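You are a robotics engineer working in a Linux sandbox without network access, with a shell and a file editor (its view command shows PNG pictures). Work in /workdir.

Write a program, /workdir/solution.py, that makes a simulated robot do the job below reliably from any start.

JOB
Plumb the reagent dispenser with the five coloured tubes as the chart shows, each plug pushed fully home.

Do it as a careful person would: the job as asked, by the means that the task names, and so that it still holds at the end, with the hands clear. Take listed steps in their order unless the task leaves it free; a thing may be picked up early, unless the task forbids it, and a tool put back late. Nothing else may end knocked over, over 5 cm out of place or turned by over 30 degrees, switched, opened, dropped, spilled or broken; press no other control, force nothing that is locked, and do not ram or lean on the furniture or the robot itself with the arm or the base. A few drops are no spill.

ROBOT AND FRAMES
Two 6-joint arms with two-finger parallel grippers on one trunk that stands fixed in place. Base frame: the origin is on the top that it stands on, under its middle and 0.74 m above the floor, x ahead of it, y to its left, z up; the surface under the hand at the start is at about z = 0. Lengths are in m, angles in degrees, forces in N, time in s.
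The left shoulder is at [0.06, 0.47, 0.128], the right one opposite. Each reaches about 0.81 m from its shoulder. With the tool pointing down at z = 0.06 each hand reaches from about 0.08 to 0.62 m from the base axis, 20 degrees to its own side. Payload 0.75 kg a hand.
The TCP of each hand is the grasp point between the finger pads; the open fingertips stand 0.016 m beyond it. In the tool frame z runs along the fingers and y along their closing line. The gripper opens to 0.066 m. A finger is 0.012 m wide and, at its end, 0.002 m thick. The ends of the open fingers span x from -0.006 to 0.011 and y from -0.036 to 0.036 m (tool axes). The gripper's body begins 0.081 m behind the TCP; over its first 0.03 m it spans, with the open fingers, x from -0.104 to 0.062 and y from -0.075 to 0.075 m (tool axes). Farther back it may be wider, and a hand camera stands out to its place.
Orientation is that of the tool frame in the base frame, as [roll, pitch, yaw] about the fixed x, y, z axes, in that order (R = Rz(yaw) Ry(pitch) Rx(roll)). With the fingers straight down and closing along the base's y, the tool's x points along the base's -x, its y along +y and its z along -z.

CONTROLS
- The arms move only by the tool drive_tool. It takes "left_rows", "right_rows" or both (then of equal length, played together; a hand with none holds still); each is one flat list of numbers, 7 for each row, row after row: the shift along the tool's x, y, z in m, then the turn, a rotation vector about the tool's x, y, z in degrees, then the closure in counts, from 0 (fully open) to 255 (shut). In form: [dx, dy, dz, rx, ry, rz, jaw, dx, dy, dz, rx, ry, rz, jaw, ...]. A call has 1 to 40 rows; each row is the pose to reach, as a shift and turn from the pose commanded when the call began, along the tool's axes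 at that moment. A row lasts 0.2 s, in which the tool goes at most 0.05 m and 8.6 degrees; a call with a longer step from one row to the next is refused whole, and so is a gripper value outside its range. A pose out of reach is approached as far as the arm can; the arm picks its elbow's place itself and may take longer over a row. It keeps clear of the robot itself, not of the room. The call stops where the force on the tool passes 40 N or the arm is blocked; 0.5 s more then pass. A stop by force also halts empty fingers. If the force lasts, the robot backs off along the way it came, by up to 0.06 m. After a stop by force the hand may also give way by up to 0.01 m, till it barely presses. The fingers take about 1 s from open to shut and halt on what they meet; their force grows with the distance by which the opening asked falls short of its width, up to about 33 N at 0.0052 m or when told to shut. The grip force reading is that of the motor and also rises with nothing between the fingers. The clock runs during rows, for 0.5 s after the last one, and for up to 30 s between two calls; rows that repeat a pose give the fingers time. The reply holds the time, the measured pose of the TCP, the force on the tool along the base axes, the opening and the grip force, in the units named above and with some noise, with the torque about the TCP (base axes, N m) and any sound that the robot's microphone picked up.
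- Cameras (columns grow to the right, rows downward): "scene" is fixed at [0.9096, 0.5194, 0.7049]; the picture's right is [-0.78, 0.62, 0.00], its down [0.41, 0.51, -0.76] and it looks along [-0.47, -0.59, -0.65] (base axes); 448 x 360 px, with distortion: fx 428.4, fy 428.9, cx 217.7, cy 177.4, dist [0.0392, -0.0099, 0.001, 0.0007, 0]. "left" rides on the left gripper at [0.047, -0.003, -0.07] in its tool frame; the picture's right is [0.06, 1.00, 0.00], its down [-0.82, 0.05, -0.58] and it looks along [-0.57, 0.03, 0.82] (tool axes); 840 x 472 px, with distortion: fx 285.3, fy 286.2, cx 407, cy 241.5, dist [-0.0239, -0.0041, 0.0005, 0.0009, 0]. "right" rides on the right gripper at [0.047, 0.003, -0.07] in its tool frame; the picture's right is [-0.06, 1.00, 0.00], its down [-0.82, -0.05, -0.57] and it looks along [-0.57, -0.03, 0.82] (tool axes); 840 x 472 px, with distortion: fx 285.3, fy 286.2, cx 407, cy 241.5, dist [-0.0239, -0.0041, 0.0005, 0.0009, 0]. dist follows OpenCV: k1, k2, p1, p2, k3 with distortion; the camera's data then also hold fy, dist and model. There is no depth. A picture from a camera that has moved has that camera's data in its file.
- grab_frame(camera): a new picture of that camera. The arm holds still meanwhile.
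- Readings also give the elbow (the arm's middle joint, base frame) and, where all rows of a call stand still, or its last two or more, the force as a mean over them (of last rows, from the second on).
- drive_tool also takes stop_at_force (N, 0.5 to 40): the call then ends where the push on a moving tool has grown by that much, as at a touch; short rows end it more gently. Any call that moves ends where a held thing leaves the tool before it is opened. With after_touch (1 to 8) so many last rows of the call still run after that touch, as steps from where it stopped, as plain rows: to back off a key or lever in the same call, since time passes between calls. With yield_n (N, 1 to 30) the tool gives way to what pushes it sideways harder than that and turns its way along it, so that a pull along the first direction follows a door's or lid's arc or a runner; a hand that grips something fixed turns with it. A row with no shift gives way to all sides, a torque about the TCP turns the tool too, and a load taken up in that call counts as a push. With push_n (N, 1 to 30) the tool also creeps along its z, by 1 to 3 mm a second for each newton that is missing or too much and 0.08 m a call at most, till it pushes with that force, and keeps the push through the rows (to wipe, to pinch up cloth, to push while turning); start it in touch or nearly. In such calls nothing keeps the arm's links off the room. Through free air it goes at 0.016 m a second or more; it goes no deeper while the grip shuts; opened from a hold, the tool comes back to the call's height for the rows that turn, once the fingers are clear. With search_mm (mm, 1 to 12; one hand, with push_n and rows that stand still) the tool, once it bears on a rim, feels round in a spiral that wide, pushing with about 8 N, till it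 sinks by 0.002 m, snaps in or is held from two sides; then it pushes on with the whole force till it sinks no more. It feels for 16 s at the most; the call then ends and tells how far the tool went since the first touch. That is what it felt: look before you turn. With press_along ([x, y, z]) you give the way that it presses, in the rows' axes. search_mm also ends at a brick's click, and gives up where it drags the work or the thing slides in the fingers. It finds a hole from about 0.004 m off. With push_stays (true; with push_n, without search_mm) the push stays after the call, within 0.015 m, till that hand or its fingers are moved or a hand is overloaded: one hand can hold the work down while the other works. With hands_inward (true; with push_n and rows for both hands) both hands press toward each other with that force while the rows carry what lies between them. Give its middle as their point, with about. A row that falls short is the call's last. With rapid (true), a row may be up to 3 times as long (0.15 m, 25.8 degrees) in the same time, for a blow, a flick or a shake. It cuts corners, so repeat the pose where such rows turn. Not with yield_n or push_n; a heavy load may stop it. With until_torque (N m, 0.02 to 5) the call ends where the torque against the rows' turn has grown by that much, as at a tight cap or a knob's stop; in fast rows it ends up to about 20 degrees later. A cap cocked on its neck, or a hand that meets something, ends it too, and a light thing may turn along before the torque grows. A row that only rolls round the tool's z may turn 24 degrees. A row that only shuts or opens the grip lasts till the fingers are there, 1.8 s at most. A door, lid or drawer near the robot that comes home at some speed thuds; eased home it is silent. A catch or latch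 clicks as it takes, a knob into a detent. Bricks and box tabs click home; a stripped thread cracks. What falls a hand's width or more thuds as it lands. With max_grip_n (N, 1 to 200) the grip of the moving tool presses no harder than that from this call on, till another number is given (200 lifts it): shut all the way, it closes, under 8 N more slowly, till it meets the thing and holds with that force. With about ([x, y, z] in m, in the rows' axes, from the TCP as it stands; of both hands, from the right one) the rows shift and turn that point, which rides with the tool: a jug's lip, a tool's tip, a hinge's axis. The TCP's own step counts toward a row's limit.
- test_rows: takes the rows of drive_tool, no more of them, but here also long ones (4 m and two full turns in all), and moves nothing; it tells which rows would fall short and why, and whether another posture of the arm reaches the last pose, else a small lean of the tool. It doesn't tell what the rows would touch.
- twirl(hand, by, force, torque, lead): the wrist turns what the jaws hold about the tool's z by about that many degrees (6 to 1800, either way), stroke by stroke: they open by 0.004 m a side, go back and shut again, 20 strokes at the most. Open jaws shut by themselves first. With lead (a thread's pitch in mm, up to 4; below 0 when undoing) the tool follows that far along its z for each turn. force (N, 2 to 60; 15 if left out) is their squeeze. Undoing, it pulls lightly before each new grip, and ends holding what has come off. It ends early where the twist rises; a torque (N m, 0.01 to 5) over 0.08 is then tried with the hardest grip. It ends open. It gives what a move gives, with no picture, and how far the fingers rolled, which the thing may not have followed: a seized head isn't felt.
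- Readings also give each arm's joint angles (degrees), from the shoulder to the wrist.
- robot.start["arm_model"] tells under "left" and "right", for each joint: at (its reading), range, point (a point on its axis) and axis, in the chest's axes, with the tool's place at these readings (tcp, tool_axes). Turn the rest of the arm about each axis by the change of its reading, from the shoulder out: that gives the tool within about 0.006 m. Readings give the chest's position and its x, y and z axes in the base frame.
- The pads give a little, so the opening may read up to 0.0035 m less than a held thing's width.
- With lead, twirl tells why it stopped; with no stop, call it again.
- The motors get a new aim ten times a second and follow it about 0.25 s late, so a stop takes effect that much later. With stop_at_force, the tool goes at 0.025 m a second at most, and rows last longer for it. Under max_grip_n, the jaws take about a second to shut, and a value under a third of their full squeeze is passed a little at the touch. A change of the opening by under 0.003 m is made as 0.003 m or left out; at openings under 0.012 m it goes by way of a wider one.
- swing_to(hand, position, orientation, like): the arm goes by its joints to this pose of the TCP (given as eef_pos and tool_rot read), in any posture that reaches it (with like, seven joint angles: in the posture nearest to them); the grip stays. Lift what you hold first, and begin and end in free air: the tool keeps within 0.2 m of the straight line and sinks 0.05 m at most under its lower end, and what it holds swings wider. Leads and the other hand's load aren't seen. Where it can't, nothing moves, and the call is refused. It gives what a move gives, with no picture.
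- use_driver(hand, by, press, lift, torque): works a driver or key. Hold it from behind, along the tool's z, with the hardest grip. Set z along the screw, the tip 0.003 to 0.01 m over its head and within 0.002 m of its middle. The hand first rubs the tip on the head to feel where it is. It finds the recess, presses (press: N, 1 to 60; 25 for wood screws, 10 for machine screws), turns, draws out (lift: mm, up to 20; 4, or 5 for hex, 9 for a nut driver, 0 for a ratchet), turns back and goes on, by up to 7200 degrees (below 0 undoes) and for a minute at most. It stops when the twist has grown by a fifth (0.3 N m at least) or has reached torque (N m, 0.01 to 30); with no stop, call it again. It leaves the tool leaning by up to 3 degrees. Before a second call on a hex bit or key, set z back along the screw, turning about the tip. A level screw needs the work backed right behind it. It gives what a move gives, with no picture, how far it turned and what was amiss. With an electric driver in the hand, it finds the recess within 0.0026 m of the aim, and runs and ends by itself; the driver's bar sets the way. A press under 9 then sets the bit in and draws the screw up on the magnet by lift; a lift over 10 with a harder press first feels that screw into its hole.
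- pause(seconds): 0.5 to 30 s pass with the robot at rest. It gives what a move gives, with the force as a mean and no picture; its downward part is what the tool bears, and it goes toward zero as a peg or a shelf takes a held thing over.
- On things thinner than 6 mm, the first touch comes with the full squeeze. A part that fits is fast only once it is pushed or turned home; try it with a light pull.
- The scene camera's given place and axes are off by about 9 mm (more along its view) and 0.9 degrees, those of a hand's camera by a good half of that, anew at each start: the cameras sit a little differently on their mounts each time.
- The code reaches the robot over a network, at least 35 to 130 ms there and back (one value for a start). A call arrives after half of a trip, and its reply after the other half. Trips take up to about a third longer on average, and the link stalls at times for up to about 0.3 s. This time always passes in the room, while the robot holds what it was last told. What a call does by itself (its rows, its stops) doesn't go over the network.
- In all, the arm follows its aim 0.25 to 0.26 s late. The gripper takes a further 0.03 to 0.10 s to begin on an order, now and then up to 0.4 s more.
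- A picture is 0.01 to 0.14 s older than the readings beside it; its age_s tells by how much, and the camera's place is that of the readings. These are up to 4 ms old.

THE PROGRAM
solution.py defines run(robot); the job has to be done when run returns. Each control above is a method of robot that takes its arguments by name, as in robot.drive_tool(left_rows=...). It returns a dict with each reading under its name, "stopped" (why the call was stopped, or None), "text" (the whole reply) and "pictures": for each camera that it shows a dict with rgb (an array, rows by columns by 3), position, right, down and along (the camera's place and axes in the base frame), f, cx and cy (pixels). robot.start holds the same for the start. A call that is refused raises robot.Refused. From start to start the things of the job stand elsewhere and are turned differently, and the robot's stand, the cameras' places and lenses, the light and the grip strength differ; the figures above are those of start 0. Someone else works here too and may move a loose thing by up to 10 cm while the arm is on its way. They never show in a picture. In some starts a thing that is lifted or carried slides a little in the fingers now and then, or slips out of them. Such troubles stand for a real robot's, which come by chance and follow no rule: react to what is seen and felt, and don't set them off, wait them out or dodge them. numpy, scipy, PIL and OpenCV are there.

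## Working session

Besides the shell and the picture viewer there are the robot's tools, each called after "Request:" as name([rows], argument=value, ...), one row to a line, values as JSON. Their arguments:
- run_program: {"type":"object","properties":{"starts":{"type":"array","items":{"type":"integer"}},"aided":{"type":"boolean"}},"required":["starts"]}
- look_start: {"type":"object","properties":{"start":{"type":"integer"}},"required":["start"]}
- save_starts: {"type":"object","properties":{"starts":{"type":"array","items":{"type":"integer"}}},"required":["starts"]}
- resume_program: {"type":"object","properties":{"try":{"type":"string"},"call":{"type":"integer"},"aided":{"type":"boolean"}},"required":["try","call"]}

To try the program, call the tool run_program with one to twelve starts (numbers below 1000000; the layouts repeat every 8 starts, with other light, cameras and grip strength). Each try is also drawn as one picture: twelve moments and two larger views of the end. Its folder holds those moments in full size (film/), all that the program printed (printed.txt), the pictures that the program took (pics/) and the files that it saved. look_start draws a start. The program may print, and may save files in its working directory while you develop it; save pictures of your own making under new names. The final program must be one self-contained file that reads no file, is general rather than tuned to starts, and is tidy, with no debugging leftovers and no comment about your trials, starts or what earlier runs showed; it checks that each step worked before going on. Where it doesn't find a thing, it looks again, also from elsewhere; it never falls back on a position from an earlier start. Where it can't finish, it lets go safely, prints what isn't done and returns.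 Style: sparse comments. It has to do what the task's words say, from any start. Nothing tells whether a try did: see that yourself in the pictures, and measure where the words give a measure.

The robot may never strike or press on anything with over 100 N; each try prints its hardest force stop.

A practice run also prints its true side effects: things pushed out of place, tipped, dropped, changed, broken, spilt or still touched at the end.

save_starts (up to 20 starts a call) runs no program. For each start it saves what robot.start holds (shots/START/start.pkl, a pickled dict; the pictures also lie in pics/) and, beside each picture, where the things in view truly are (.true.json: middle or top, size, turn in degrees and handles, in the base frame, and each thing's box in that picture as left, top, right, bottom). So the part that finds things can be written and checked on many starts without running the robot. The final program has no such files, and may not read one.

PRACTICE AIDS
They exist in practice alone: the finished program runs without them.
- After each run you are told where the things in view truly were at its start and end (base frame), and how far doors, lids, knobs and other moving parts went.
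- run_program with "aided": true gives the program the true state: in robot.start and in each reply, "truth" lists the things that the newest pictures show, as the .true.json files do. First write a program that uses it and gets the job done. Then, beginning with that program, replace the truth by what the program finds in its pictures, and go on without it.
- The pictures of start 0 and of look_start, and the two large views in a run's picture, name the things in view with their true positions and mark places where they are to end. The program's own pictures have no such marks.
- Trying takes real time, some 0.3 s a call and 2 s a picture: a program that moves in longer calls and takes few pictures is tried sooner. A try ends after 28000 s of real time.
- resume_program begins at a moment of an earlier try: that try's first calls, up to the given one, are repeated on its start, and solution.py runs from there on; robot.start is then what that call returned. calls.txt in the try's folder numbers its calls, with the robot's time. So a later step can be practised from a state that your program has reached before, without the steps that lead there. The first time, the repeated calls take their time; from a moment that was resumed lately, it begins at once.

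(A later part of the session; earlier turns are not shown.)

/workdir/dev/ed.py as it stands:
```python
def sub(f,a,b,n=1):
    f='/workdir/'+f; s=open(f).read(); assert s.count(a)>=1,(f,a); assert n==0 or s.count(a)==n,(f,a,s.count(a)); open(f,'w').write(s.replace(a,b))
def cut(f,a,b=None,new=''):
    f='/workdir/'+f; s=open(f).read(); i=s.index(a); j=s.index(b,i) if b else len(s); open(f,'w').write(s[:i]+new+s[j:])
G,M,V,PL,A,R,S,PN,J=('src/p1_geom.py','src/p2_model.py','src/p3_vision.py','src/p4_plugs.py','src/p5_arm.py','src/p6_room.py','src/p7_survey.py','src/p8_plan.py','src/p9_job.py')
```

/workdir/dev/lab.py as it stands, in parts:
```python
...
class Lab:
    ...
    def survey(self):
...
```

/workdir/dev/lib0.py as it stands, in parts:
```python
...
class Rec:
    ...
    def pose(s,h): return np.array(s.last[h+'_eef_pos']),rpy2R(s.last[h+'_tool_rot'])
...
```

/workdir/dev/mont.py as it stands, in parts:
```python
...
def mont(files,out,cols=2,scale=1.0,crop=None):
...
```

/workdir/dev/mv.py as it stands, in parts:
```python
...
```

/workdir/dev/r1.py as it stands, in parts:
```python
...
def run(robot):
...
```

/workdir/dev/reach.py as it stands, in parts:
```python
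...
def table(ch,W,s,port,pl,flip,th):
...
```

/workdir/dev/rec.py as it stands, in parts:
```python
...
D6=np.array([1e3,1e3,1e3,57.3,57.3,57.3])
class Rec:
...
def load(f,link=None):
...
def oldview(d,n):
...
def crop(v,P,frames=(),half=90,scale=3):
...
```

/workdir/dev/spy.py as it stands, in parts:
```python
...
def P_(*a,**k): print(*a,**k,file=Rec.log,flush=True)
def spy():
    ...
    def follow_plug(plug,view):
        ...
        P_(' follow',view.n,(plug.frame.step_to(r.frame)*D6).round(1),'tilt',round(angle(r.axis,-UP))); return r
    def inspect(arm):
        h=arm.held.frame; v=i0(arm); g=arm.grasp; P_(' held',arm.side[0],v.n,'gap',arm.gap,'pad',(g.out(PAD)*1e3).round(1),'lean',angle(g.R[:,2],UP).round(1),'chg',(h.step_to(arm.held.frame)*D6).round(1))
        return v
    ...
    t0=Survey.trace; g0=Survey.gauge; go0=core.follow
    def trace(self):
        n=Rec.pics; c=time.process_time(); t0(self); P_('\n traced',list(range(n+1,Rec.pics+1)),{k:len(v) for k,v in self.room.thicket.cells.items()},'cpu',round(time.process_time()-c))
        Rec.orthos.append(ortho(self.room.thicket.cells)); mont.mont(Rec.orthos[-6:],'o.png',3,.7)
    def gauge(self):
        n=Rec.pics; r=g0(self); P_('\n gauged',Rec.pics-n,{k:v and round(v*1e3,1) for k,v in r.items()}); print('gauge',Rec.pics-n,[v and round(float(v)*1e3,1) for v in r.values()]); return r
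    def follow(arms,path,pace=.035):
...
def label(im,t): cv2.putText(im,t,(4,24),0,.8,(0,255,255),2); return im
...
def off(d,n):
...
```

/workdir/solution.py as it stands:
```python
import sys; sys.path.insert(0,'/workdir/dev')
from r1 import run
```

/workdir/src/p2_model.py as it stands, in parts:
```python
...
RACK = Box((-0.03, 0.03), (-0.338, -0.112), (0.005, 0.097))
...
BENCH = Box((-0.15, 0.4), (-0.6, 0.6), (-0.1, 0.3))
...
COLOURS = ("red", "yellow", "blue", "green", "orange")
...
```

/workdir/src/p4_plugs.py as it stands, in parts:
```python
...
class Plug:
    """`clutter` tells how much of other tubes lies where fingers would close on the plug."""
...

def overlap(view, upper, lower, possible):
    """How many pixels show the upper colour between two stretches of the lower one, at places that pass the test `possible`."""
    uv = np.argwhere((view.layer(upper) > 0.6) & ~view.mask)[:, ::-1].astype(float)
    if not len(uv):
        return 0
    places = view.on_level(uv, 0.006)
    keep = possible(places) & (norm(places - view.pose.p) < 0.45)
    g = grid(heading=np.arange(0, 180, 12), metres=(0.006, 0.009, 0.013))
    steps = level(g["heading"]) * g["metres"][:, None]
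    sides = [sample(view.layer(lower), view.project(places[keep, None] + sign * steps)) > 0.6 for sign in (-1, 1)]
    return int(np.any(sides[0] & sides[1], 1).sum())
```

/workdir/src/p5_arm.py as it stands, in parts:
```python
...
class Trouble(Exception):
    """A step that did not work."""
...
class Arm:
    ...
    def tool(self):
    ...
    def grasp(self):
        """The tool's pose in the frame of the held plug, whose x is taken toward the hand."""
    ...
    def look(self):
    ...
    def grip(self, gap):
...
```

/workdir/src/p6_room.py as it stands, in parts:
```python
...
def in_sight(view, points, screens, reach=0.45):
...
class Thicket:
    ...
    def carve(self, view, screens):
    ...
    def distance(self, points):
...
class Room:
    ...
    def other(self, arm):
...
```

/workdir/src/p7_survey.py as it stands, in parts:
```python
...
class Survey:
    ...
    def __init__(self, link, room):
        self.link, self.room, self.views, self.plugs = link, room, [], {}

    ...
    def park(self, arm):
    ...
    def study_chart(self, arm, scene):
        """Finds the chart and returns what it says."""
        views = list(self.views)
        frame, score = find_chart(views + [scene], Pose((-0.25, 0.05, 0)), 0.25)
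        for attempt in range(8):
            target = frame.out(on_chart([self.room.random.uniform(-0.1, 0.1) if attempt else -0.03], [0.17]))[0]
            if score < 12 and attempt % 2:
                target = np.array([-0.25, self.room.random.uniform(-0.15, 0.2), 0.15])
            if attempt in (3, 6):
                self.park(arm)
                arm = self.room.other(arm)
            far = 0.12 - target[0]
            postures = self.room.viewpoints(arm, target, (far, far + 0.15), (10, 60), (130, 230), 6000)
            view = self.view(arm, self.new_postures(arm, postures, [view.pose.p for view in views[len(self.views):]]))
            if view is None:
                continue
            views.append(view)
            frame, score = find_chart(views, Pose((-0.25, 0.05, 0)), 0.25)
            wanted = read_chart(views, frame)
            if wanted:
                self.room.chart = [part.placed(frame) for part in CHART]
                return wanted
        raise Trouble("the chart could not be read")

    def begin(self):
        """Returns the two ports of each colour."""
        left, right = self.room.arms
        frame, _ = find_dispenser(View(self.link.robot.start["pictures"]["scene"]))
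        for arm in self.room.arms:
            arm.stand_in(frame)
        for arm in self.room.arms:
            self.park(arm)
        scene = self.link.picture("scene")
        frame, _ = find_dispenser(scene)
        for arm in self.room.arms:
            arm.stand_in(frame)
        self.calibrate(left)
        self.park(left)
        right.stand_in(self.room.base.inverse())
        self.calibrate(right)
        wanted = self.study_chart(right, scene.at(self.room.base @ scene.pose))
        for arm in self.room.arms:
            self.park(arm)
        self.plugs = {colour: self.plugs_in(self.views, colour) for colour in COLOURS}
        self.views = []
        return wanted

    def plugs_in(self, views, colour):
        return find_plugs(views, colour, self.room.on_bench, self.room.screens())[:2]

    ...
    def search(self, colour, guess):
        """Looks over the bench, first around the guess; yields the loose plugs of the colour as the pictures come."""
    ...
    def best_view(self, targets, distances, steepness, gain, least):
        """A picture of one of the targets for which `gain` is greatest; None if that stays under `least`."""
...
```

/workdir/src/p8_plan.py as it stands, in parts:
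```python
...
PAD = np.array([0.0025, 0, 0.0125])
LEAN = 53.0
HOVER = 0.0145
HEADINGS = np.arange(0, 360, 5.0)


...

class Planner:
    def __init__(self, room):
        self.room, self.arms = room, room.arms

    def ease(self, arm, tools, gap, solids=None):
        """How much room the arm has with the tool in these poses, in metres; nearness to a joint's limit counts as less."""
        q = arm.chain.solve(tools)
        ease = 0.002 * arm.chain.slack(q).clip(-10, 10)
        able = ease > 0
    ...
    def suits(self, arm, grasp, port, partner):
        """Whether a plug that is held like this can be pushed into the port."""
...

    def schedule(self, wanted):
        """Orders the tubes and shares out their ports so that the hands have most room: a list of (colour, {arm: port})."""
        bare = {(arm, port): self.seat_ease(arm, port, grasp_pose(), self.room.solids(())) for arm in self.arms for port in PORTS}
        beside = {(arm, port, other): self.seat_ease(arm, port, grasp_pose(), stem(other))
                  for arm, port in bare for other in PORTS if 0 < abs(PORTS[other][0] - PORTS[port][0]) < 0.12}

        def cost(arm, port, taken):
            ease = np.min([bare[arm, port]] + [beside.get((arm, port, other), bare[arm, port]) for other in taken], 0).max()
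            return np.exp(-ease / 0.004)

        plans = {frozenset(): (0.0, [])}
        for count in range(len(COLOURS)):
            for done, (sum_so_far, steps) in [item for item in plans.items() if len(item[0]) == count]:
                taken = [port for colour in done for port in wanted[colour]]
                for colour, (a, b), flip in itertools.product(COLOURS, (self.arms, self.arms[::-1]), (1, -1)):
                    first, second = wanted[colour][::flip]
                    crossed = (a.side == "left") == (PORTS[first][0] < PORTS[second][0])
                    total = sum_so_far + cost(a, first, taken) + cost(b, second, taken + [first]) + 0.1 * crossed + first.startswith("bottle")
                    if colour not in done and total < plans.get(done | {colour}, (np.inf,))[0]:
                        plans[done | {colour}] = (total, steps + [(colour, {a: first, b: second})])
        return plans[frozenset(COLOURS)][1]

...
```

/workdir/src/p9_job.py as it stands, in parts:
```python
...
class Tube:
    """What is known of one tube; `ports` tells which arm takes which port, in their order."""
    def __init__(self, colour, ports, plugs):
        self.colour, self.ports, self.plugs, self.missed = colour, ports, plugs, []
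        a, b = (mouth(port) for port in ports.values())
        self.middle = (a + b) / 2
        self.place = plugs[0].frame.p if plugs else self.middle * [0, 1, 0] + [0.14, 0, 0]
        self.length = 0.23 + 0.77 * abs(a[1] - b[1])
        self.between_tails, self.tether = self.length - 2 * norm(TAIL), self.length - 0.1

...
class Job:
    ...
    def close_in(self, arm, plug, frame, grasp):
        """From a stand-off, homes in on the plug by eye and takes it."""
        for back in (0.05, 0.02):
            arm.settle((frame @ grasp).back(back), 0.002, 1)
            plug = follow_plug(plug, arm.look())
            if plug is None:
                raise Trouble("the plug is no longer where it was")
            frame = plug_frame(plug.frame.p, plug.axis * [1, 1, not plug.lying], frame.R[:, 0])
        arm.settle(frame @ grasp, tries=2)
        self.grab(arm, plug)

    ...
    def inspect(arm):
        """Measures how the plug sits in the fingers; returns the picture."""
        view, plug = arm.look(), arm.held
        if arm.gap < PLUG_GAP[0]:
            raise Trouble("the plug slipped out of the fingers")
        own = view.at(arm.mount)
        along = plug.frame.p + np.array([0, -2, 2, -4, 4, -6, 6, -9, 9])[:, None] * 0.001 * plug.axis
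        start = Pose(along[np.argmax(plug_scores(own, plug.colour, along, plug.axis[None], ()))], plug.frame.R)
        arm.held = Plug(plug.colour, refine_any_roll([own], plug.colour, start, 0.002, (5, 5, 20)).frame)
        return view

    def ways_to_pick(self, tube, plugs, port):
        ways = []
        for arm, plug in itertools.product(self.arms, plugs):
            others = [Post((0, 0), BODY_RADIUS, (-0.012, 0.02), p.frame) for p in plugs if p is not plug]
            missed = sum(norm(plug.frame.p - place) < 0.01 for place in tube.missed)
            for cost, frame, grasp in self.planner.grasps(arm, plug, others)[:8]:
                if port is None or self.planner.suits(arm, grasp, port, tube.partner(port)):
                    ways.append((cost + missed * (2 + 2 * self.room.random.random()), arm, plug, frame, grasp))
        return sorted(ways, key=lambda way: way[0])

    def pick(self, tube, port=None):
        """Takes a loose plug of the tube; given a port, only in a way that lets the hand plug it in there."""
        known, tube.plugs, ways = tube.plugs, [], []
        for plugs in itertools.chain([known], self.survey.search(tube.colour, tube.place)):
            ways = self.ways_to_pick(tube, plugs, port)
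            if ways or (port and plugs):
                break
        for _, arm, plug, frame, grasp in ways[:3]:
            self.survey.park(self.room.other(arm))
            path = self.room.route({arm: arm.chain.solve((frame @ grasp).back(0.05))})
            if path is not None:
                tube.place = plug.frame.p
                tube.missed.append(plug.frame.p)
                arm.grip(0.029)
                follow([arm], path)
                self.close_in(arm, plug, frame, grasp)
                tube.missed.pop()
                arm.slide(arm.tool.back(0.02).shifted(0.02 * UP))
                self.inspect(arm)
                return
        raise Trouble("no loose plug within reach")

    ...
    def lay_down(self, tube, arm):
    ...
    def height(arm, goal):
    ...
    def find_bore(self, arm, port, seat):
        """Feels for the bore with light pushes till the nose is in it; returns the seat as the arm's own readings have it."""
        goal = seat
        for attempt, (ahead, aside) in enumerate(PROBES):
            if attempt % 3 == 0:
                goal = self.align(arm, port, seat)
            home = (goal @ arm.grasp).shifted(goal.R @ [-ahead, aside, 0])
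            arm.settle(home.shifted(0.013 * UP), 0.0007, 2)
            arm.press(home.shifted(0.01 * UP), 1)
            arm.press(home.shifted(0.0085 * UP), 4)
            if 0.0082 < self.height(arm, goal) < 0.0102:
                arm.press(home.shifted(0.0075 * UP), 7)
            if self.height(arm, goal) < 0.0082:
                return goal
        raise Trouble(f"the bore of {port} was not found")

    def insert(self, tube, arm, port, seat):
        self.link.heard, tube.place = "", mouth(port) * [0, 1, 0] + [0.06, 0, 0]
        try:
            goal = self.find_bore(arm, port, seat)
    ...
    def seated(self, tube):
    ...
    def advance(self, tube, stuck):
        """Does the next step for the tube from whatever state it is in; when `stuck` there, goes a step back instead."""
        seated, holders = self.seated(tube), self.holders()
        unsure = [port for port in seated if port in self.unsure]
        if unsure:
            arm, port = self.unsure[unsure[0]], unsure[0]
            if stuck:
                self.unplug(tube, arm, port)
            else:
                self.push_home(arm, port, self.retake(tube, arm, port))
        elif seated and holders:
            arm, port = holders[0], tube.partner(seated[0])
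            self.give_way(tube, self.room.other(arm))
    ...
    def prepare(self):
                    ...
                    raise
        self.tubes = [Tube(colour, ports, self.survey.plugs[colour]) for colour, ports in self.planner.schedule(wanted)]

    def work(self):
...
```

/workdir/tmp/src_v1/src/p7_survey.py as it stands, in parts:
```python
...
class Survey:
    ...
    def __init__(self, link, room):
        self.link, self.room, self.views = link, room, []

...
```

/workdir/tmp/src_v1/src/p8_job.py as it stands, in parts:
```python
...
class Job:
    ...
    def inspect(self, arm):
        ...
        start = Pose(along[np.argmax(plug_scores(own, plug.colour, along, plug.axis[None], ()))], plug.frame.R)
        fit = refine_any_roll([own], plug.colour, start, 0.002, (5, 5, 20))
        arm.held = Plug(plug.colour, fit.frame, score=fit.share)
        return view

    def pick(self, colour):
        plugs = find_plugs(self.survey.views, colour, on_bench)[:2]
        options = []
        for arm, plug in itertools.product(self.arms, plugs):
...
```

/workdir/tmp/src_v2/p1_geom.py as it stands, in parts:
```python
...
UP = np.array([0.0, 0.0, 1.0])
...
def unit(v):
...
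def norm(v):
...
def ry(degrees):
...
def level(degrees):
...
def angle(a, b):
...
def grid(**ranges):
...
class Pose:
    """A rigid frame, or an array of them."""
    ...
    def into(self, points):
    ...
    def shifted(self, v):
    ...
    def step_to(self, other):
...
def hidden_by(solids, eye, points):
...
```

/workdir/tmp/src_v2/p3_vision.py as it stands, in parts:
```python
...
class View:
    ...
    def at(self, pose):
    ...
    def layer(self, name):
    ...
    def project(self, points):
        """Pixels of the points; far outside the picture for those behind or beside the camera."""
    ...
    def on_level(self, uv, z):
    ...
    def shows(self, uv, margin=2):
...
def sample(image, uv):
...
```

```bash
cd /workdir/dev; python - <<'EOF'
from ed import *
cut(PL,'def overlap(view',None,'''def crossings(view, screens):
    """For each two colours, how many pixels show the first between two stretches of the second, down on the table."""
    g = grid(heading=np.arange(0, 180, 12), metres=(0.006, 0.009, 0.013))
    steps, counts = level(g["heading"]) * g["metres"][:, None], collections.Counter()
    for upper in COLOURS:
        uv = np.argwhere((view.layer(upper) > 0.6) & ~view.mask)[:, ::-1]
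        if len(uv):
            places = view.on_level(uv, 0.006)
            places = places[(BENCH.distance(places) < 0) & (norm(places - view.pose.p) < 0.45)]
            places = places[~hidden_by(screens, view.pose.p, places)]
            ahead, behind = (view.project(places[:, None] + sign * steps) for sign in (-1, 1))
            for lower in COLOURS:
                between = (sample(view.layer(lower), ahead) > 0.6) & (sample(view.layer(lower), behind) > 0.6)
                counts[upper, lower] += (upper != lower) * int(between.any(1).sum())
    return counts
''')
cut(S,'    def trace(self):','    def gauge','''    def cover(self, spots, earlier, steepness, least):
        """Yields pictures that, with the earlier ones, show from several sides the places that `spots` gives."""
        views, screens = list(earlier), self.room.screens()
        for _ in range(8):
            points = spots()
            points = points[self.room.random.permutation(len(points))[:300]]
            if len(points) < 30:
                return
            sights = [(in_sight(view, points, screens), unit(points - view.pose.p)) for view in views]
            need = 0.55 ** sum((seen for seen, _ in sights), np.zeros(len(points)))

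            def gain(view):
                rays = unit(points - view.pose.p)
                fresh = np.min([need] + [need * np.where(seen, norm(np.cross(rays, old)) / 0.6, 1) for seen, old in sights], 0)
                return np.mean(fresh * in_sight(view, points, [RACK]))

            view = self.best_view([np.average(points, 0, need), *points[np.argsort(-need)[:2]]], (0.24, 0.36), steepness, gain, least)
            if view is None:
                return
            views.append(view)
            yield view

    def trace(self):
        """Looks at the fitted tubes, to learn where they run."""
        thicket = self.room.thicket
        for view in self.cover(lambda: np.vstack([np.zeros((0, 3)), *thicket.cells.values()]), [], (20, 90), 0.14):
            thicket.carve(view, self.room.screens())

''')
cut(S,'''        for arm in self.room.arms:
            self.park(arm)
        self.plugs =''','    def plugs_in','''        return wanted

    def find_tubes(self):
        """Returns the plugs of each colour, and the pairs of colours of which the first lies on the second."""
        g = grid(x=np.arange(0.08, 0.23, 0.03), y=np.arange(-0.42, 0.37, 0.03))
        views = self.views + list(self.cover(lambda: np.c_[g["x"], g["y"], 0 * g["x"]], self.views, (55, 90), 0.07))
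        counts, self.views = sum((crossings(view, self.room.screens()) for view in views), collections.Counter()), []
        stacked = [(a, b) for (a, b), count in counts.items() if count > 15 + 2 * counts[b, a]]
        return {colour: self.plugs_in(views, colour) for colour in COLOURS}, stacked

''')
sub(S,'self.link, self.room, self.views, self.plugs = link, room, [], {}','self.link, self.room, self.views = link, room, []')
sub(S,'''        wanted = self.study_chart(right, scene.at(self.room.base @ scene.pose))
        return wanted
''','''        return self.study_chart(right, scene.at(self.room.base @ scene.pose))
''')
sub(PN,'''    def schedule(self, wanted):
        """Orders the tubes and shares out their ports so that the hands have most room: a list of (colour, {arm: port})."""''','''    def schedule(self, wanted, stacked):
        """Orders the tubes, upper ones first, and shares out their ports so that the hands have most room: (colour, {arm: port})."""''')
sub(PN,'''                    if colour not in done and total''','''                    total += 10 * sum(lower == colour and upper not in done for upper, lower in stacked)
                    if colour not in done and total''')
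sub(J,'''        self.tubes = [Tube(colour, ports, self.survey.plugs[colour]) for colour, ports in self.planner.schedule(wanted)]
''','''        plugs, stacked = self.survey.find_tubes()
        self.tubes = [Tube(colour, ports, plugs[colour]) for colour, ports in self.planner.schedule(wanted, stacked)]
''')
sub(J,'self.colour, self.ports, self.plugs, self.missed = colour, ports, plugs, []','self.colour, self.ports, self.missed = colour, ports, []')
sub(J,'''        known, tube.plugs, ways = tube.plugs, [], []
        for plugs in itertools.chain([known], self.survey.search(tube.colour, tube.place)):
''','''        ways = []
        for plugs in self.survey.search(tube.colour, tube.place):
''')
sub(J,'''                arm.grip(0.029)
                follow([arm], path)
                self.close_in(arm, plug, frame, grasp)
''','''                sides = finger_room(frame, [other for other in plugs if other is not plug]) if grasp.R[1, 1] ** 2 > 0.99 else (OPEN / 2,) * 2
                arm.grip(sum(sides))
                follow([arm], path)
                self.close_in(arm, plug, frame, grasp.shifted([0, (sides[1] - sides[0]) / 2, 0]))
''')
sub(J,'''            plug = follow_plug(plug, arm.look())
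            if plug is None:
''','''            before, plug = plug, follow_plug(plug, arm.look())
            if plug is None or (plug.lying and (norm(plug.frame.p - before.frame.p) > 0.009 or angle(plug.axis, before.axis) > 20)):
''')
sub(J,'arm.grip(0.029)','arm.grip(OPEN)',0)
sub(PN,'''HOVER = 0.0145
''','''HOVER = 0.0145
OPEN = 0.029
''')
sub(PN,'''class Planner:''','''def finger_room(frame, others):
    """How far to the -y and the +y side of a plug the fingers should come down, so as to pass between it and the others."""
    near = [p[1] for other in others if abs((p := frame.into(other.frame.p))[2]) < 0.025 and abs(p[0]) < 0.012]
    return [max(min([OPEN / 2] + [abs(y) / 2 - 0.001 for y in near if y * sign > 0]), 0.0085) for sign in (-1, 1)]


class Planner:''')
sub(J,'''        arm.held = Plug(plug.colour, refine_any_roll([own], plug.colour, start, 0.002, (5, 5, 20)).frame)
''','''        fit = refine_any_roll([own], plug.colour, start, 0.002, (5, 5, 20))
        if fit.share < 0.5:
            tipped = [Pose(PAD, ry(degrees)) @ start.shifted(-PAD) for degrees in (-45, -30, -15, 15, 30, 45)]
            fits = [refine_any_roll([own], plug.colour, frame, 0.004, (8, 8, 20)) for frame in tipped]
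            fit = max([fit] + [other for other in fits if other.share > fit.share + 0.1], key=lambda one: one.share)
        arm.held = Plug(plug.colour, fit.frame)
''')
sub(J,'''            if self.height(arm, goal) < 0.0082:
                return goal
''','''            if self.height(arm, goal) < 0.0082:
                self.inspect(arm)
                if angle(arm.tool.R @ arm.held.axis, -UP) > 14:
                    raise Trouble("the plug has tipped in the fingers")
                if self.height(arm, goal) < 0.0092:
                    return goal
''')
sub(J,'''            if stuck:
                self.lay_down(tube, arm)
''','''            if stuck or not self.planner.suits(arm, arm.grasp, port, seated[0]):
                self.lay_down(tube, arm)
''')
sub('dev/spy.py',"""    def inspect(arm):
        h=arm.held.frame; v=i0(arm);""","""    ra0=core.refine_any_roll
    def refine_any_roll(*a): f=ra0(*a); Rec.shares.append(round(f.share,2)); return f
    core.refine_any_roll=refine_any_roll; Rec.shares=[]
    sc0=Planner.schedule
    def schedule(self,wanted,stacked): r=sc0(self,wanted,stacked); P_('stacked',stacked,[(c,{a.side[0]:p for a,p in ps.items()}) for c,ps in r]); return r
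    Planner.schedule=schedule
    def inspect(arm):
        Rec.shares=[]; h=arm.held.frame; v=i0(arm);""")
sub('dev/spy.py',"""'chg',(h.step_to(arm.held.frame)*D6).round(1))""","""'chg',round(norm(h.p-arm.held.frame.p)*1e3,1),angle(h.R[:,2],arm.held.axis).round(1),*Rec.shares)""")
sub('dev/spy.py',"{k:v and round(v*1e3,1) for k,v in r.items()}","{k:v and round(float(v)*1e3,1) for k,v in r.items()}")
EOF
cat > t30.py <<'EOF'
from spy import *
j=off('029_start3',29)
W={t.colour:list(t.ports.values()) for t in j.tubes}
for st in ([],[('orange','red')],[('green','yellow')]):
    print([(c,{a.side[0]:p for a,p in ps.items()}) for c,ps in j.planner.schedule(W,st)])
EOF
python t30.py;  printf "import sys; sys.path.insert(0,'/workdir/dev')\nfrom full import run\n" > ../solution.py
```

```text
[('blue', {'l': 'valve 1', 'r': 'bottle C'}), ('red', {'l': 'valve 2', 'r': 'bottle A'}), ('yellow', {'l': 'valve 3', 'r': 'bottle B'}), ('orange', {'l': 'nozzle', 'r': 'pump OUT'}), ('green', {'l': 'valve OUT', 'r': 'pump IN'})]
[('blue', {'l': 'valve 1', 'r': 'bottle C'}), ('orange', {'l': 'nozzle', 'r': 'pump OUT'}), ('red', {'l': 'valve 2', 'r': 'bottle A'}), ('yellow', {'l': 'valve 3', 'r': 'bottle B'}), ('green', {'l': 'valve OUT', 'r': 'pump IN'})]
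[('blue', {'l': 'valve 1', 'r': 'bottle C'}), ('red', {'l': 'valve 2', 'r': 'bottle A'}), ('orange', {'l': 'nozzle', 'r': 'pump OUT'}), ('green', {'l': 'valve OUT', 'r': 'pump IN'}), ('yellow', {'l': 'valve 3', 'r': 'bottle B'})]
```

Request:
run_program(starts=[8,12,13], aided=true)

```text
start 8: the program ran to its end; ended at 4131 s after 2363 calls; force stops 0; side effects: plumb orange tube a on the floor; plumb orange tube b on the floor; picture: runs/031_start8/film.png
truly, at the start (base frame, m): red tube middle [0.557, -0.225, 0.005]; red plug middle [0.486, -0.119, 0.008], turned -143.0 degrees; red plug middle [0.468, -0.147, 0.007], turned 134.0 degrees; yellow tube middle [0.462, 0.119, 0.003]; yellow plug middle [0.506, 0.009, 0.007], turned -62.0 degrees; yellow plug middle [0.471, 0.001, 0.007], turned -86.0 degrees; blue tube middle [0.563, 0.24, 0.003]; blue plug middle [0.581, 0.153, 0.007], turned -86.0 degrees; blue plug middle [0.545, 0.153, 0.007], turned -86.0 degrees; green tube middle [0.56, 0.034, 0.003]; green plug middle [0.587, -0.046, 0.007], turned -82.0 degrees; green plug middle [0.551, -0.049, 0.007], turned -72.0 degrees; orange tube middle [0.555, -0.241, 0.006]; orange plug middle [0.6, -0.163, 0.008], turned 153.0 degrees; orange plug middle [0.566, -0.154, 0.008], turned 158.0 degrees; rinse bottle middle [0.375, -0.157, 0.064], turned 90.0 degrees
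truly, at the end (base frame, m): red tube middle [0.42, -0.16, 0.165]; red plug middle [0.375, -0.292, 0.129], turned -59.0 degrees; red plug middle [0.375, -0.037, 0.07], turned -143.0 degrees; yellow tube middle [0.335, -0.114, 0.142]; yellow plug middle [0.376, -0.224, 0.129], turned -102.0 degrees; yellow plug middle [0.375, -0.001, 0.07], turned 134.0 degrees; blue tube middle [0.376, -0.093, 0.172]; blue plug middle [0.375, -0.073, 0.07], turned -90.0 degrees; blue plug middle [0.375, -0.157, 0.129], turned -39.0 degrees; green tube middle [0.405, 0.07, 0.139]; green plug middle [0.375, 0.036, 0.07], turned -65.0 degrees; green plug middle [0.375, 0.102, 0.082], turned -121.0 degrees; buffer bottle middle [0.376, -0.293, 0.064], turned 90.0 degrees; dye bottle middle [0.375, -0.225, 0.064], turned 90.0 degrees; rinse bottle middle [0.376, -0.157, 0.064], turned 90.0 degrees; tubing chart middle [0.193, 0.145, 0.133], turned 80.0 degrees
nge tube: no loose plug within reach
@1124 orange tube: no loose plug within reach
@1150 orange tube: no loose plug within reach
@1176 orange tube: no loose plug within reach
@1202 orange tube: no loose plug within reach
@1228 orange tube: no loose plug within reach
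@1254 orange tube: no loose plug within reach
@1280 orange tube: no loose plug within reach
@1306 orange tube: no loose plug within reach
@1317 orange tube: the plug is no longer where it was
@1343 orange tube: no loose plug within reach
@1369 orange tube: no loose plug within reach
@1395 orange tube: no loose plug within reach
@1421 orange tube: no loose plug within reach
@1447 orange tube: no loose plug within reach
@1473 orange tube: no loose plug within reach
@1499 orange tube: no loose plug within reach
@1525 orange tube: no loose plug within reach
@1551 orange tube: no loose plug within reach
@1577 orange tube: no loose plug within reach
@1603 orange tube: no loose plug within reach
@1629 orange tube: no loose plug within reach
@1655 orange tube: no loose plug within reach
@1681 orange tube: no loose plug within reach
gauge 2 [None, 1.3, None, 1.5, None, 1.5, None, 1.2]
@1734 orange tube: no loose plug within reach
@1760 orange tube: no loose plug within reach
@1786 orange tube: no loose plug within reach
@1812 orange tube: no loose plug within reach
@1838 orange tube: no loose plug within reach
@1864 orange tube: no loose plug within reach
@1890 orange tube: no loose plug within reach
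@1916 orange tube: no loose plug within reach
@1942 orange tube: no loose plug within reach
@1968 orange tube: no loose plug within reach
@1994 orange tube: no loose plug within reach
@2020 orange tube: no loose plug within reach
@2046 orange tube: no loose plug within reach
@2074 orange tube: no loose plug within reach
@2100 orange tube: no loose plug within reach
@2126 orange tube: no loose plug within reach
@2152 orange tube: no loose plug within reach
@2178 orange tube: no loose plug within reach
@2204 orange tube: no loose plug within reach
@2230 orange tube: no loose plug within reach
@2256 orange tube: no loose plug within reach
@2282 orange tube: no loose plug within reach
@2308 orange tube: no loose plug within reach
@2334 orange tube: no loose plug within reach
gauge 4 [None, 0.7, None, 1.5, None, 1.4, None, 1.0]
Not plumbed: orange
calls 2363 cpu 324 pecks [1, 1, 1, 1, 1, 1, 1, 1] homes [1.3, 1.3, 1.3, 1.6, 1.4, 1.4, 1.5, 1.1, 1.3, 1.4, 1.6, 1.2, 1.3, 1.5, 1.5, 1.2, 0.7, 1.7, 1.4, 1.5, 1.2, 1.0]

start 12: the program ran to its end; ended at 3858 s after 2269 calls; force stops 1, the hardest at 44 N; side effects: none; picture: runs/031_start12/film.png
truly, at the start (base frame, m): red tube middle [0.474, -0.253, 0.003]; red plug middle [0.497, -0.131, 0.007], turned -85.0 degrees; red plug middle [0.461, -0.13, 0.007], turned -78.0 degrees; yellow tube middle [0.49, 0.08, 0.003]; yellow plug middle [0.503, -0.041, 0.007], turned -94.0 degrees; yellow plug middle [0.468, -0.031, 0.007], turned -122.0 degrees; blue tube middle [0.532, 0.146, 0.003]; blue plug middle [0.56, 0.062, 0.007], turned -80.0 degrees; blue plug middle [0.524, 0.058, 0.007], turned -81.0 degrees; green tube middle [0.57, 0.021, 0.003]; green plug middle [0.6, -0.044, 0.007], turned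 -91.0 degrees; green plug middle [0.564, -0.044, 0.007], turned -174.0 degrees; orange tube middle [0.525, -0.28, 0.003]; orange plug middle [0.555, -0.197, 0.007], turned -93.0 degrees; orange plug middle [0.519, -0.191, 0.007], turned -94.0 degrees; rinse bottle middle [0.375, -0.157, 0.064], turned 90.0 degrees
truly, at the end (base frame, m): red tube middle [0.412, -0.177, 0.092]; red plug middle [0.375, -0.293, 0.129], turned -90.0 degrees; red plug middle [0.375, -0.036, 0.07], turned -131.0 degrees; yellow tube middle [0.42, 0.465, 0.016]; yellow plug middle [0.467, 0.38, 0.011], turned 5.0 degrees; blue tube middle [0.559, -0.281, 0.005]; blue plug middle [0.492, -0.216, 0.008], turned 35.0 degrees; blue plug middle [0.617, -0.228, 0.007], turned 74.0 degrees; green tube middle [0.384, 0.092, 0.117]; green plug middle [0.375, 0.036, 0.071], turned -166.0 degrees; green plug middle [0.374, 0.102, 0.082], turned -106.0 degrees; orange tube middle [0.377, 0.167, 0.178]; orange plug middle [0.375, 0.142, 0.082], turned -100.0 degrees; orange plug middle [0.375, 0.221, 0.117], turned -126.0 degrees; buffer bottle middle [0.375, -0.293, 0.064], turned 90.0 degrees; dye bottle middle [0.375, -0.225, 0.072], turned 92.0 degrees
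: a pose is out of reach
@1652 yellow tube: a pose is out of reach
@1703 blue tube: the fingers did not close on the plug
@1726 blue tube: the fingers did not close on the plug
@1763 blue tube: the fingers did not close on the plug
@1780 blue tube: the fingers did not close on the plug
@1829 blue tube: the fingers did not close on the plug
@1846 blue tube: the fingers did not close on the plug
@1888 blue tube: the free plug is out of reach
@1902 blue tube: the fingers did not close on the plug
@1947 blue tube: the fingers did not close on the plug
@1972 blue tube: the fingers did not close on the plug
@2005 blue tube: a pose is out of reach
@2018 blue tube: a pose is out of reach
@2048 green tube: the fingers did not close on the plug
@2056 green tube: the fingers did not close on the plug
@2064 green tube: the fingers did not close on the plug
@2072 green tube: the fingers did not close on the plug
@2080 green tube: the fingers did not close on the plug
@2088 green tube: the fingers did not close on the plug
@2096 green tube: the fingers did not close on the plug
@2104 green tube: the fingers did not close on the plug
@2112 green tube: the fingers did not close on the plug
@2120 green tube: the fingers did not close on the plug
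@2128 green tube: the fingers did not close on the plug
@2136 green tube: the fingers did not close on the plug
@2144 green tube: the fingers did not close on the plug
@2152 green tube: the fingers did not close on the plug
@2160 green tube: the fingers did not close on the plug
@2168 green tube: the fingers did not close on the plug
@2176 green tube: the fingers did not close on the plug
@2184 green tube: the fingers did not close on the plug
@2192 green tube: the fingers did not close on the plug
@2200 green tube: the fingers did not close on the plug
@2208 green tube: the fingers did not close on the plug
@2216 green tube: the fingers did not close on the plug
@2224 green tube: the fingers did not close on the plug
@2232 green tube: the fingers did not close on the plug
gauge 9 [1.0, 0.9, 1.4, 0.6, 1.3, 2.2]
Not plumbed: yellow, blue, green
calls 2269 cpu 493 pecks [2, 1, 1, 1, 1, 1, 1, 3] homes [0.8, 1.1, 1.4, 0.9, 2.0, 0.8, 0.7, 1.1, 1.0, 0.9, 1.5, 3.8, 0.8, 3.2, 0.8, 1.2, 3.5, -2.4, 4.2, 3.4, 3.5, 3.1, 1.6, 0.8, 2.8, 0.9, -1.5, 1.0, 1.7, 1.1, 1.0, 2.7, 3.2, 2.5, 2.9, 3.0, 2.6, 2.0, 2.2, 2.3, 2.3, 2.4, 2.2, 2.1, 2.1, 2.2, 1.9, 1.9, 2.2, 1.9, 2.2, 2.2, 2.2, 2.1, 2.1, 2.3, 2.5, 1.0, 0.9, 1.8, 1.4, 0.6, -2.4, 1.3, 2.4, 2.2, 2.1]

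start 13: the program ran to its end; ended at 2931 s after 1605 calls; force stops 0; side effects: none; picture: runs/031_start13/film.png
truly, at the start (base frame, m): red tube middle [0.478, -0.282, 0.003]; red plug middle [0.487, -0.159, 0.007], turned -74.0 degrees; red plug middle [0.451, -0.161, 0.007], turned -74.0 degrees; yellow tube middle [0.5, 0.025, 0.003]; yellow plug middle [0.508, -0.09, 0.007], turned -127.0 degrees; yellow plug middle [0.465, -0.093, 0.007], turned -97.0 degrees; blue tube middle [0.583, 0.234, 0.003]; blue plug middle [0.605, 0.148, 0.007], turned -84.0 degrees; blue plug middle [0.569, 0.146, 0.007], turned -83.0 degrees; green tube middle [0.575, 0.033, 0.003]; green plug middle [0.535, -0.049, 0.007], turned -123.0 degrees; green plug middle [0.49, 0.011, 0.007], turned 52.0 degrees; orange tube middle [0.566, -0.215, 0.003]; orange plug middle [0.58, -0.127, 0.007], turned -82.0 degrees; orange plug middle [0.544, -0.129, 0.007], turned -85.0 degrees; rinse bottle middle [0.375, -0.157, 0.064], turned 90.0 degrees
truly, at the end (base frame, m): red tube middle [0.375, -0.168, 0.137]; red plug middle [0.375, -0.293, 0.129], turned -107.0 degrees; red plug middle [0.375, -0.036, 0.07], turned -121.0 degrees; yellow tube middle [0.43, -0.108, 0.163]; yellow plug middle [0.376, -0.001, 0.071], turned -174.0 degrees; yellow plug middle [0.375, -0.225, 0.129], turned -134.0 degrees; blue tube middle [0.395, -0.13, 0.118]; blue plug middle [0.375, -0.157, 0.129], turned -84.0 degrees; blue plug middle [0.375, -0.072, 0.07], turned -100.0 degrees; green tube middle [0.357, 0.05, 0.087]; green plug middle [0.375, 0.036, 0.07], turned -28.0 degrees; green plug middle [0.375, 0.101, 0.082], turned 139.0 degrees; orange tube middle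 [0.407, 0.187, 0.138]; orange plug middle [0.375, 0.223, 0.116], turned -76.0 degrees; orange plug middle [0.375, 0.142, 0.082], turned -100.0 degrees; buffer bottle middle [0.375, -0.293, 0.064], turned 89.0 degrees
@161 orange tube: the plug could not be lined up with nozzle
@349 green tube: the plug is no longer where it was
@391 green tube: the fingers did not close on the plug
@631 yellow tube: a pose is out of reach
@803 yellow tube: a pose is out of reach
@860 yellow tube: a pose is out of reach
gauge 7 [1.2, 0.8, 0.7, 0.9, 1.4, inf, 0.6, 0.9]
@912 red tube: the fingers did not close on the plug
@917 red tube: no loose plug within reach
@921 red tube: no loose plug within reach
@932 red tube: no room to let the tube hang
@1075 yellow tube: the plug is no longer where it was
gauge 4 [1.2, 0.9, -3.1, 0.9, None, None, 1.1, 1.0]
@1362 yellow tube: the fingers did not close on the plug
@1385 yellow tube: the fingers did not close on the plug
@1532 yellow tube: the plug in valve 3 is not home
gauge 6 [1.3, 0.8, 1.4, 0.6, 0.9, 0.8, 1.4, 1.2, None, 0.7]
All five tubes are plumbed.
calls 1605 cpu 411 pecks [1, 1, 1, 1, 2, 2, 1, 1, 1, 1] homes [1.3, 1.0, 0.2, 1.0, 1.2, 1.3, 0.9, 1.0, 1.2, 1.4, 0.8, None, 0.7, 0.9, None, None, 0.6, 0.9, None, 1.3, 1.2, 1.1, 1.2, 1.1, 0.9, 1.0, -3.1, 0.9, 6.0, 6.1, 1.7, 1.3, 1.3, 1.4, 0.8, 1.2, 0.7, 1.4, 0.6, 0.9, 0.8]
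```

```bash
cd /workdir/dev; python tl.py 031; python mv.py 031; head -60 ../runs/031_start8/log.txt | cut -c1-260
```

```text
031_start12 ['valve 3 up2 between calls 258 and 269', 'valve OUT up1 between calls 786 and 801', 'valve 3 out between calls 820 and 828', 'bottle B out between calls 844 and 851', 'valve OUT up1 between calls 2218 and 2226']
031_start13 ['bottle A out between calls 345 and 349', 'valve 2 out between calls 925 and 932']
031_start8 []
031_start12 ["blue 27mm 543-548 ['orange']", "blue 19mm 548-552 ['orange']", "yellow 31mm 1129-1138 ['blue']", "yellow 24mm 1199-1208 ['blue']"]
031_start13 ["yellow 6mm 307-312 ['green']", "red 132mm 345-349 ['green']", "red 51mm 349-354 ['green']", "red 42mm 487-491 ['yellow']"]
031_start8 ["orange 10mm 129-134 ['red']", "orange 746mm 134-138 ['red']"]
stacked [] [('blue', {'l': 'valve 1', 'r': 'bottle C'}), ('red', {'l': 'valve 2', 'r': 'bottle A'}), ('yellow', {'l': 'valve 3', 'r': 'bottle B'}), ('orange', {'l': 'nozzle', 'r': 'pump OUT'}), ('green', {'l': 'valve OUT', 'r': 'pump IN'})]

## call 39 t=75 cpu=47 blue seated [] held [] unsure [] 
 follow 20 [ 1.6  1.8 -0.4  1.1  2.2  0.6] tilt 90
 follow 21 [ 0.1 -0.1  0.1  0.  -0.  -0. ] tilt 90
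 held l 22 gap 0.0147 pad [-0.4  0.2 -1.5] lean 53.8 chg 1.3 0.9 0.81

## call 55 t=125 cpu=48 blue seated [] held ['l'] unsure [] 
 hanging want [ 0.11 -0.09  0.07] at [ 0.104 -0.097  0.102] held l [ 0.045 -0.137  0.321] [-0.81 -0.59 -0.  ] tilt 9 cost 0.5
 follow 25 [ 0.1 -1.4 -0.  -1.8 -0.4  2.2] tilt 9
 follow 26 [-0.8 -0.6  0.4 -3.   0.5 -1.9] tilt 12
 held l 27 gap 0.0147 pad [-1.7  0.3 -1.3] lean 52.0 chg 1.3 1.9 0.91
 held r 28 gap 0.0138 pad [-0.1  0.2 -1.8] lean 51.9 chg 1.4 1.4 0.86

## call 72 t=149 cpu=51 blue seated [] held ['l', 'r'] unsure [] 
 held l 29 gap 0.0147 pad [-2.   0.3 -1.1] lean 51.3 chg 0.3 1.2 0.73
 port valve 1 hd 91 fix [ 1.  -0.4  0.9 -0.   0.  -0.1] 46 0.79 tip [0.8 1.4 5.6] tilt 1.4
 [1N 10.2 ] [4N 6.6 ] held l 30 gap 0.0147 pad [-2.4  0.3 -0.9] lean 50.3 chg 0.4 1.0 0.82
 [8N 5.0 ] [11N 0.7 snap] [0N 0.7 ] home valve 1 31 1.3 true [-0.6] d14 e19

## call 87 t=169 cpu=52 blue seated ['valve 1'] held ['r'] unsure [] 
 held r 32 gap 0.0138 pad [-0.6  0.2 -1.7] lean 51.1 chg 0.5 0.9 0.78
 port bottle C hd -80 fix [ 0.4  1.  -0.2  0.3  0.1  0.4] 40 0.6 tip [ 0.5 -0.8  4.3] tilt 1.3
 [1N 10.5 ] [4N 7.3 ] held r 33 gap 0.0138 pad [-0.5  0.1 -1.7] lean 50.7 chg 0.1 0.4 0.65
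 [8N 4.8 ] [11N 1.0 snap] [0N 1.2 ] home bottle C 34 1.3 true [-0.6] d13 e22

 traced [35, 36, 37, 38, 39] {'blue': 683} cpu 5

## call 118 t=216 cpu=59 red seated [] held [] unsure [] 
 follow 42 [-1.1  0.7 -0.3  2.5 -2.8 -0.9] tilt 90
 follow 43 [ 0.5 -0.7  0.1 -0.2  0.2 -0.1] tilt 90
 held r 44 gap 0.0128 pad [-2.7 -0.1 -1.3] lean 53.7 chg 1.9 1.1 0.57

## call 134 t=236 cpu=60 red seated [] held ['r'] unsure [] 
 hanging want [0.11 0.   0.07] at [ 0.111 -0.004  0.06 ] held r [0.073 0.051 0.473] [-0.52  0.75  0.41] tilt 2 cost 0.3
 follow 47 [-2.   3.9  3.3  0.7  1.1 -6. ] tilt 1
 follow 48 [-0.2  1.2  0.2  0.6  0.3 -0.1] tilt 2
 held l 49 gap 0.0141 pad [-2.8  0.1 -1.6] lean 53.3 chg 2.7 0.3 0.86
 held r 50 gap 0.0128 pad [-2.1 -0.1 -1.6] lean 51.9 chg 0.7 2.0 0.82

## call 151 t=258 cpu=63 red seated [] held ['l', 'r'] unsure [] 
 held l 51 gap 0.0141 pad [-3.2  0.1 -1.8] lean 53.6 chg 0.4 0.3 0.87
 port valve 2 hd 80 fix [ 1.  -0.6  0.9  0.1  0.3 -0.1] 42 0.75 tip [0.2 1.4 5.9] tilt 0.2
 [1N 9.4 ] [4N 6.8 ] held l 52 gap 0.0141 pad [-3.4  0.2 -1.7] lean 53.9 chg 0.3 0.5 0.81
 [8N 4.4 ] [11N 0.5 snap] [0N 0.5 ] home valve 2 53 1.3 true [-0.6] d13 e15

## call 165 t=278 cpu=64 red seated ['valve 2'] held ['r'] unsure [] 
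 held r 54 gap 0.0128 pad [-2.6 -0.  -1.2] lean 51.8 chg 0.5 1.0 0.67
 port bottle A hd -91 fix [-0.1  1.  -0.5  0.1  0.1  0.2] 44 0.64 tip [0.7 0.8 4.4] tilt 1.0
 [1N 11.5 ] [4N 8.6 ] [7N 6.9 ] held r 55 gap 0.0128 pad [-2.4 -0.  -1.3] lean 48.4 chg 0.3 3.4 0.6
 [8N 6.2 ] [11N 5.4 ] [14N 2.9 ] [17N 1.7 snap] [0N 1.9 ] home bottle A 56 1.6 true [-0.6] d12 e26

 traced [57, 58, 59, 60, 61, 62] {'blue': 616, 'red': 754} cpu 5

## call 201 t=339 cpu=71 yellow seated [] held [] unsure [] 
 follow 65 [-0.6  0.7  0.5  0.5 -0.3  0.4] tilt 89
 follow 66 [ 0.2  0.   0.   0.  -0.1  0. ] tilt 89
 held l 67 gap 0.0147 pad [-0.4 -0.1 -0.1] lean 44.9 chg 1.2 1.2 0.71

## call 217 t=365 cpu=72 yellow seated [] held ['l'] unsure [] 
```

```bash
cd /workdir/dev; head -1 ../runs/031_start12/log.txt | cut -c1-400; head -1 ../runs/031_start13/log.txt | cut -c1-400; cat > t29.py <<'EOF'
from spy import *
ims=[]
for d,P in (('031_start8',(.16,-.22,0)),('031_start12',(.16,.04,0)),('031_start13',(.14,-.02,0))):
    d='/workdir/runs/'+d; n=int(re.search(r'## call (\d+)',open(d+'/log.txt').read())[1]); L=[e for e in pickle.load(open(d+'/looks.pkl','rb')) if e['call']<=n]; vs=[oldview(d,e['n']) for e in L]
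    for v in vs:
        c=+crossings(v,DISPENSER+BEHIND)
        if c: print(v.e['n'],dict(c))
    vs=sorted([v for v in vs if v.shows(v.project(np.array(P)),30)],key=lambda v:norm(v.pose.p-P))[:3]
    ims+=[label(crop(v,np.array(P),(),85,3),str(v.e['n'])) for v in vs]
    print()
mont.mont(ims,'/workdir/tmp/m.png',3,.9)
EOF
python t29.py
```

```text
stacked [('yellow', 'blue')] [('red', {'l': 'valve 2', 'r': 'bottle A'}), ('yellow', {'l': 'valve 3', 'r': 'bottle B'}), ('blue', {'l': 'valve 1', 'r': 'bottle C'}), ('orange', {'l': 'nozzle', 'r': 'pump OUT'}), ('green', {'r': 'pump IN', 'l': 'valve OUT'})]
stacked [('green', 'yellow')] [('blue', {'l': 'valve 1', 'r': 'bottle C'}), ('orange', {'l': 'nozzle', 'r': 'pump OUT'}), ('red', {'l': 'valve 2', 'r': 'bottle A'}), ('green', {'l': 'valve OUT', 'r': 'pump IN'}), ('yellow', {'l': 'valve 3', 'r': 'bottle B'})]
10 {('red', 'orange'): 20, ('orange', 'red'): 9}
11 {('red', 'orange'): 44, ('orange', 'red'): 36}
12 {('red', 'orange'): 24, ('orange', 'red'): 13}
13 {('red', 'orange'): 39, ('orange', 'red'): 19}
16 {('red', 'orange'): 37, ('orange', 'red'): 28}

4 {('green', 'blue'): 8}
10 {('yellow', 'blue'): 35}

3 {('green', 'yellow'): 4}
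5 {('green', 'yellow'): 8}
6 {('green', 'yellow'): 3}
8 {('green', 'yellow'): 9}
10 {('green', 'yellow'): 12}
11 {('green', 'yellow'): 26}
14 {('green', 'yellow'): 5}
```

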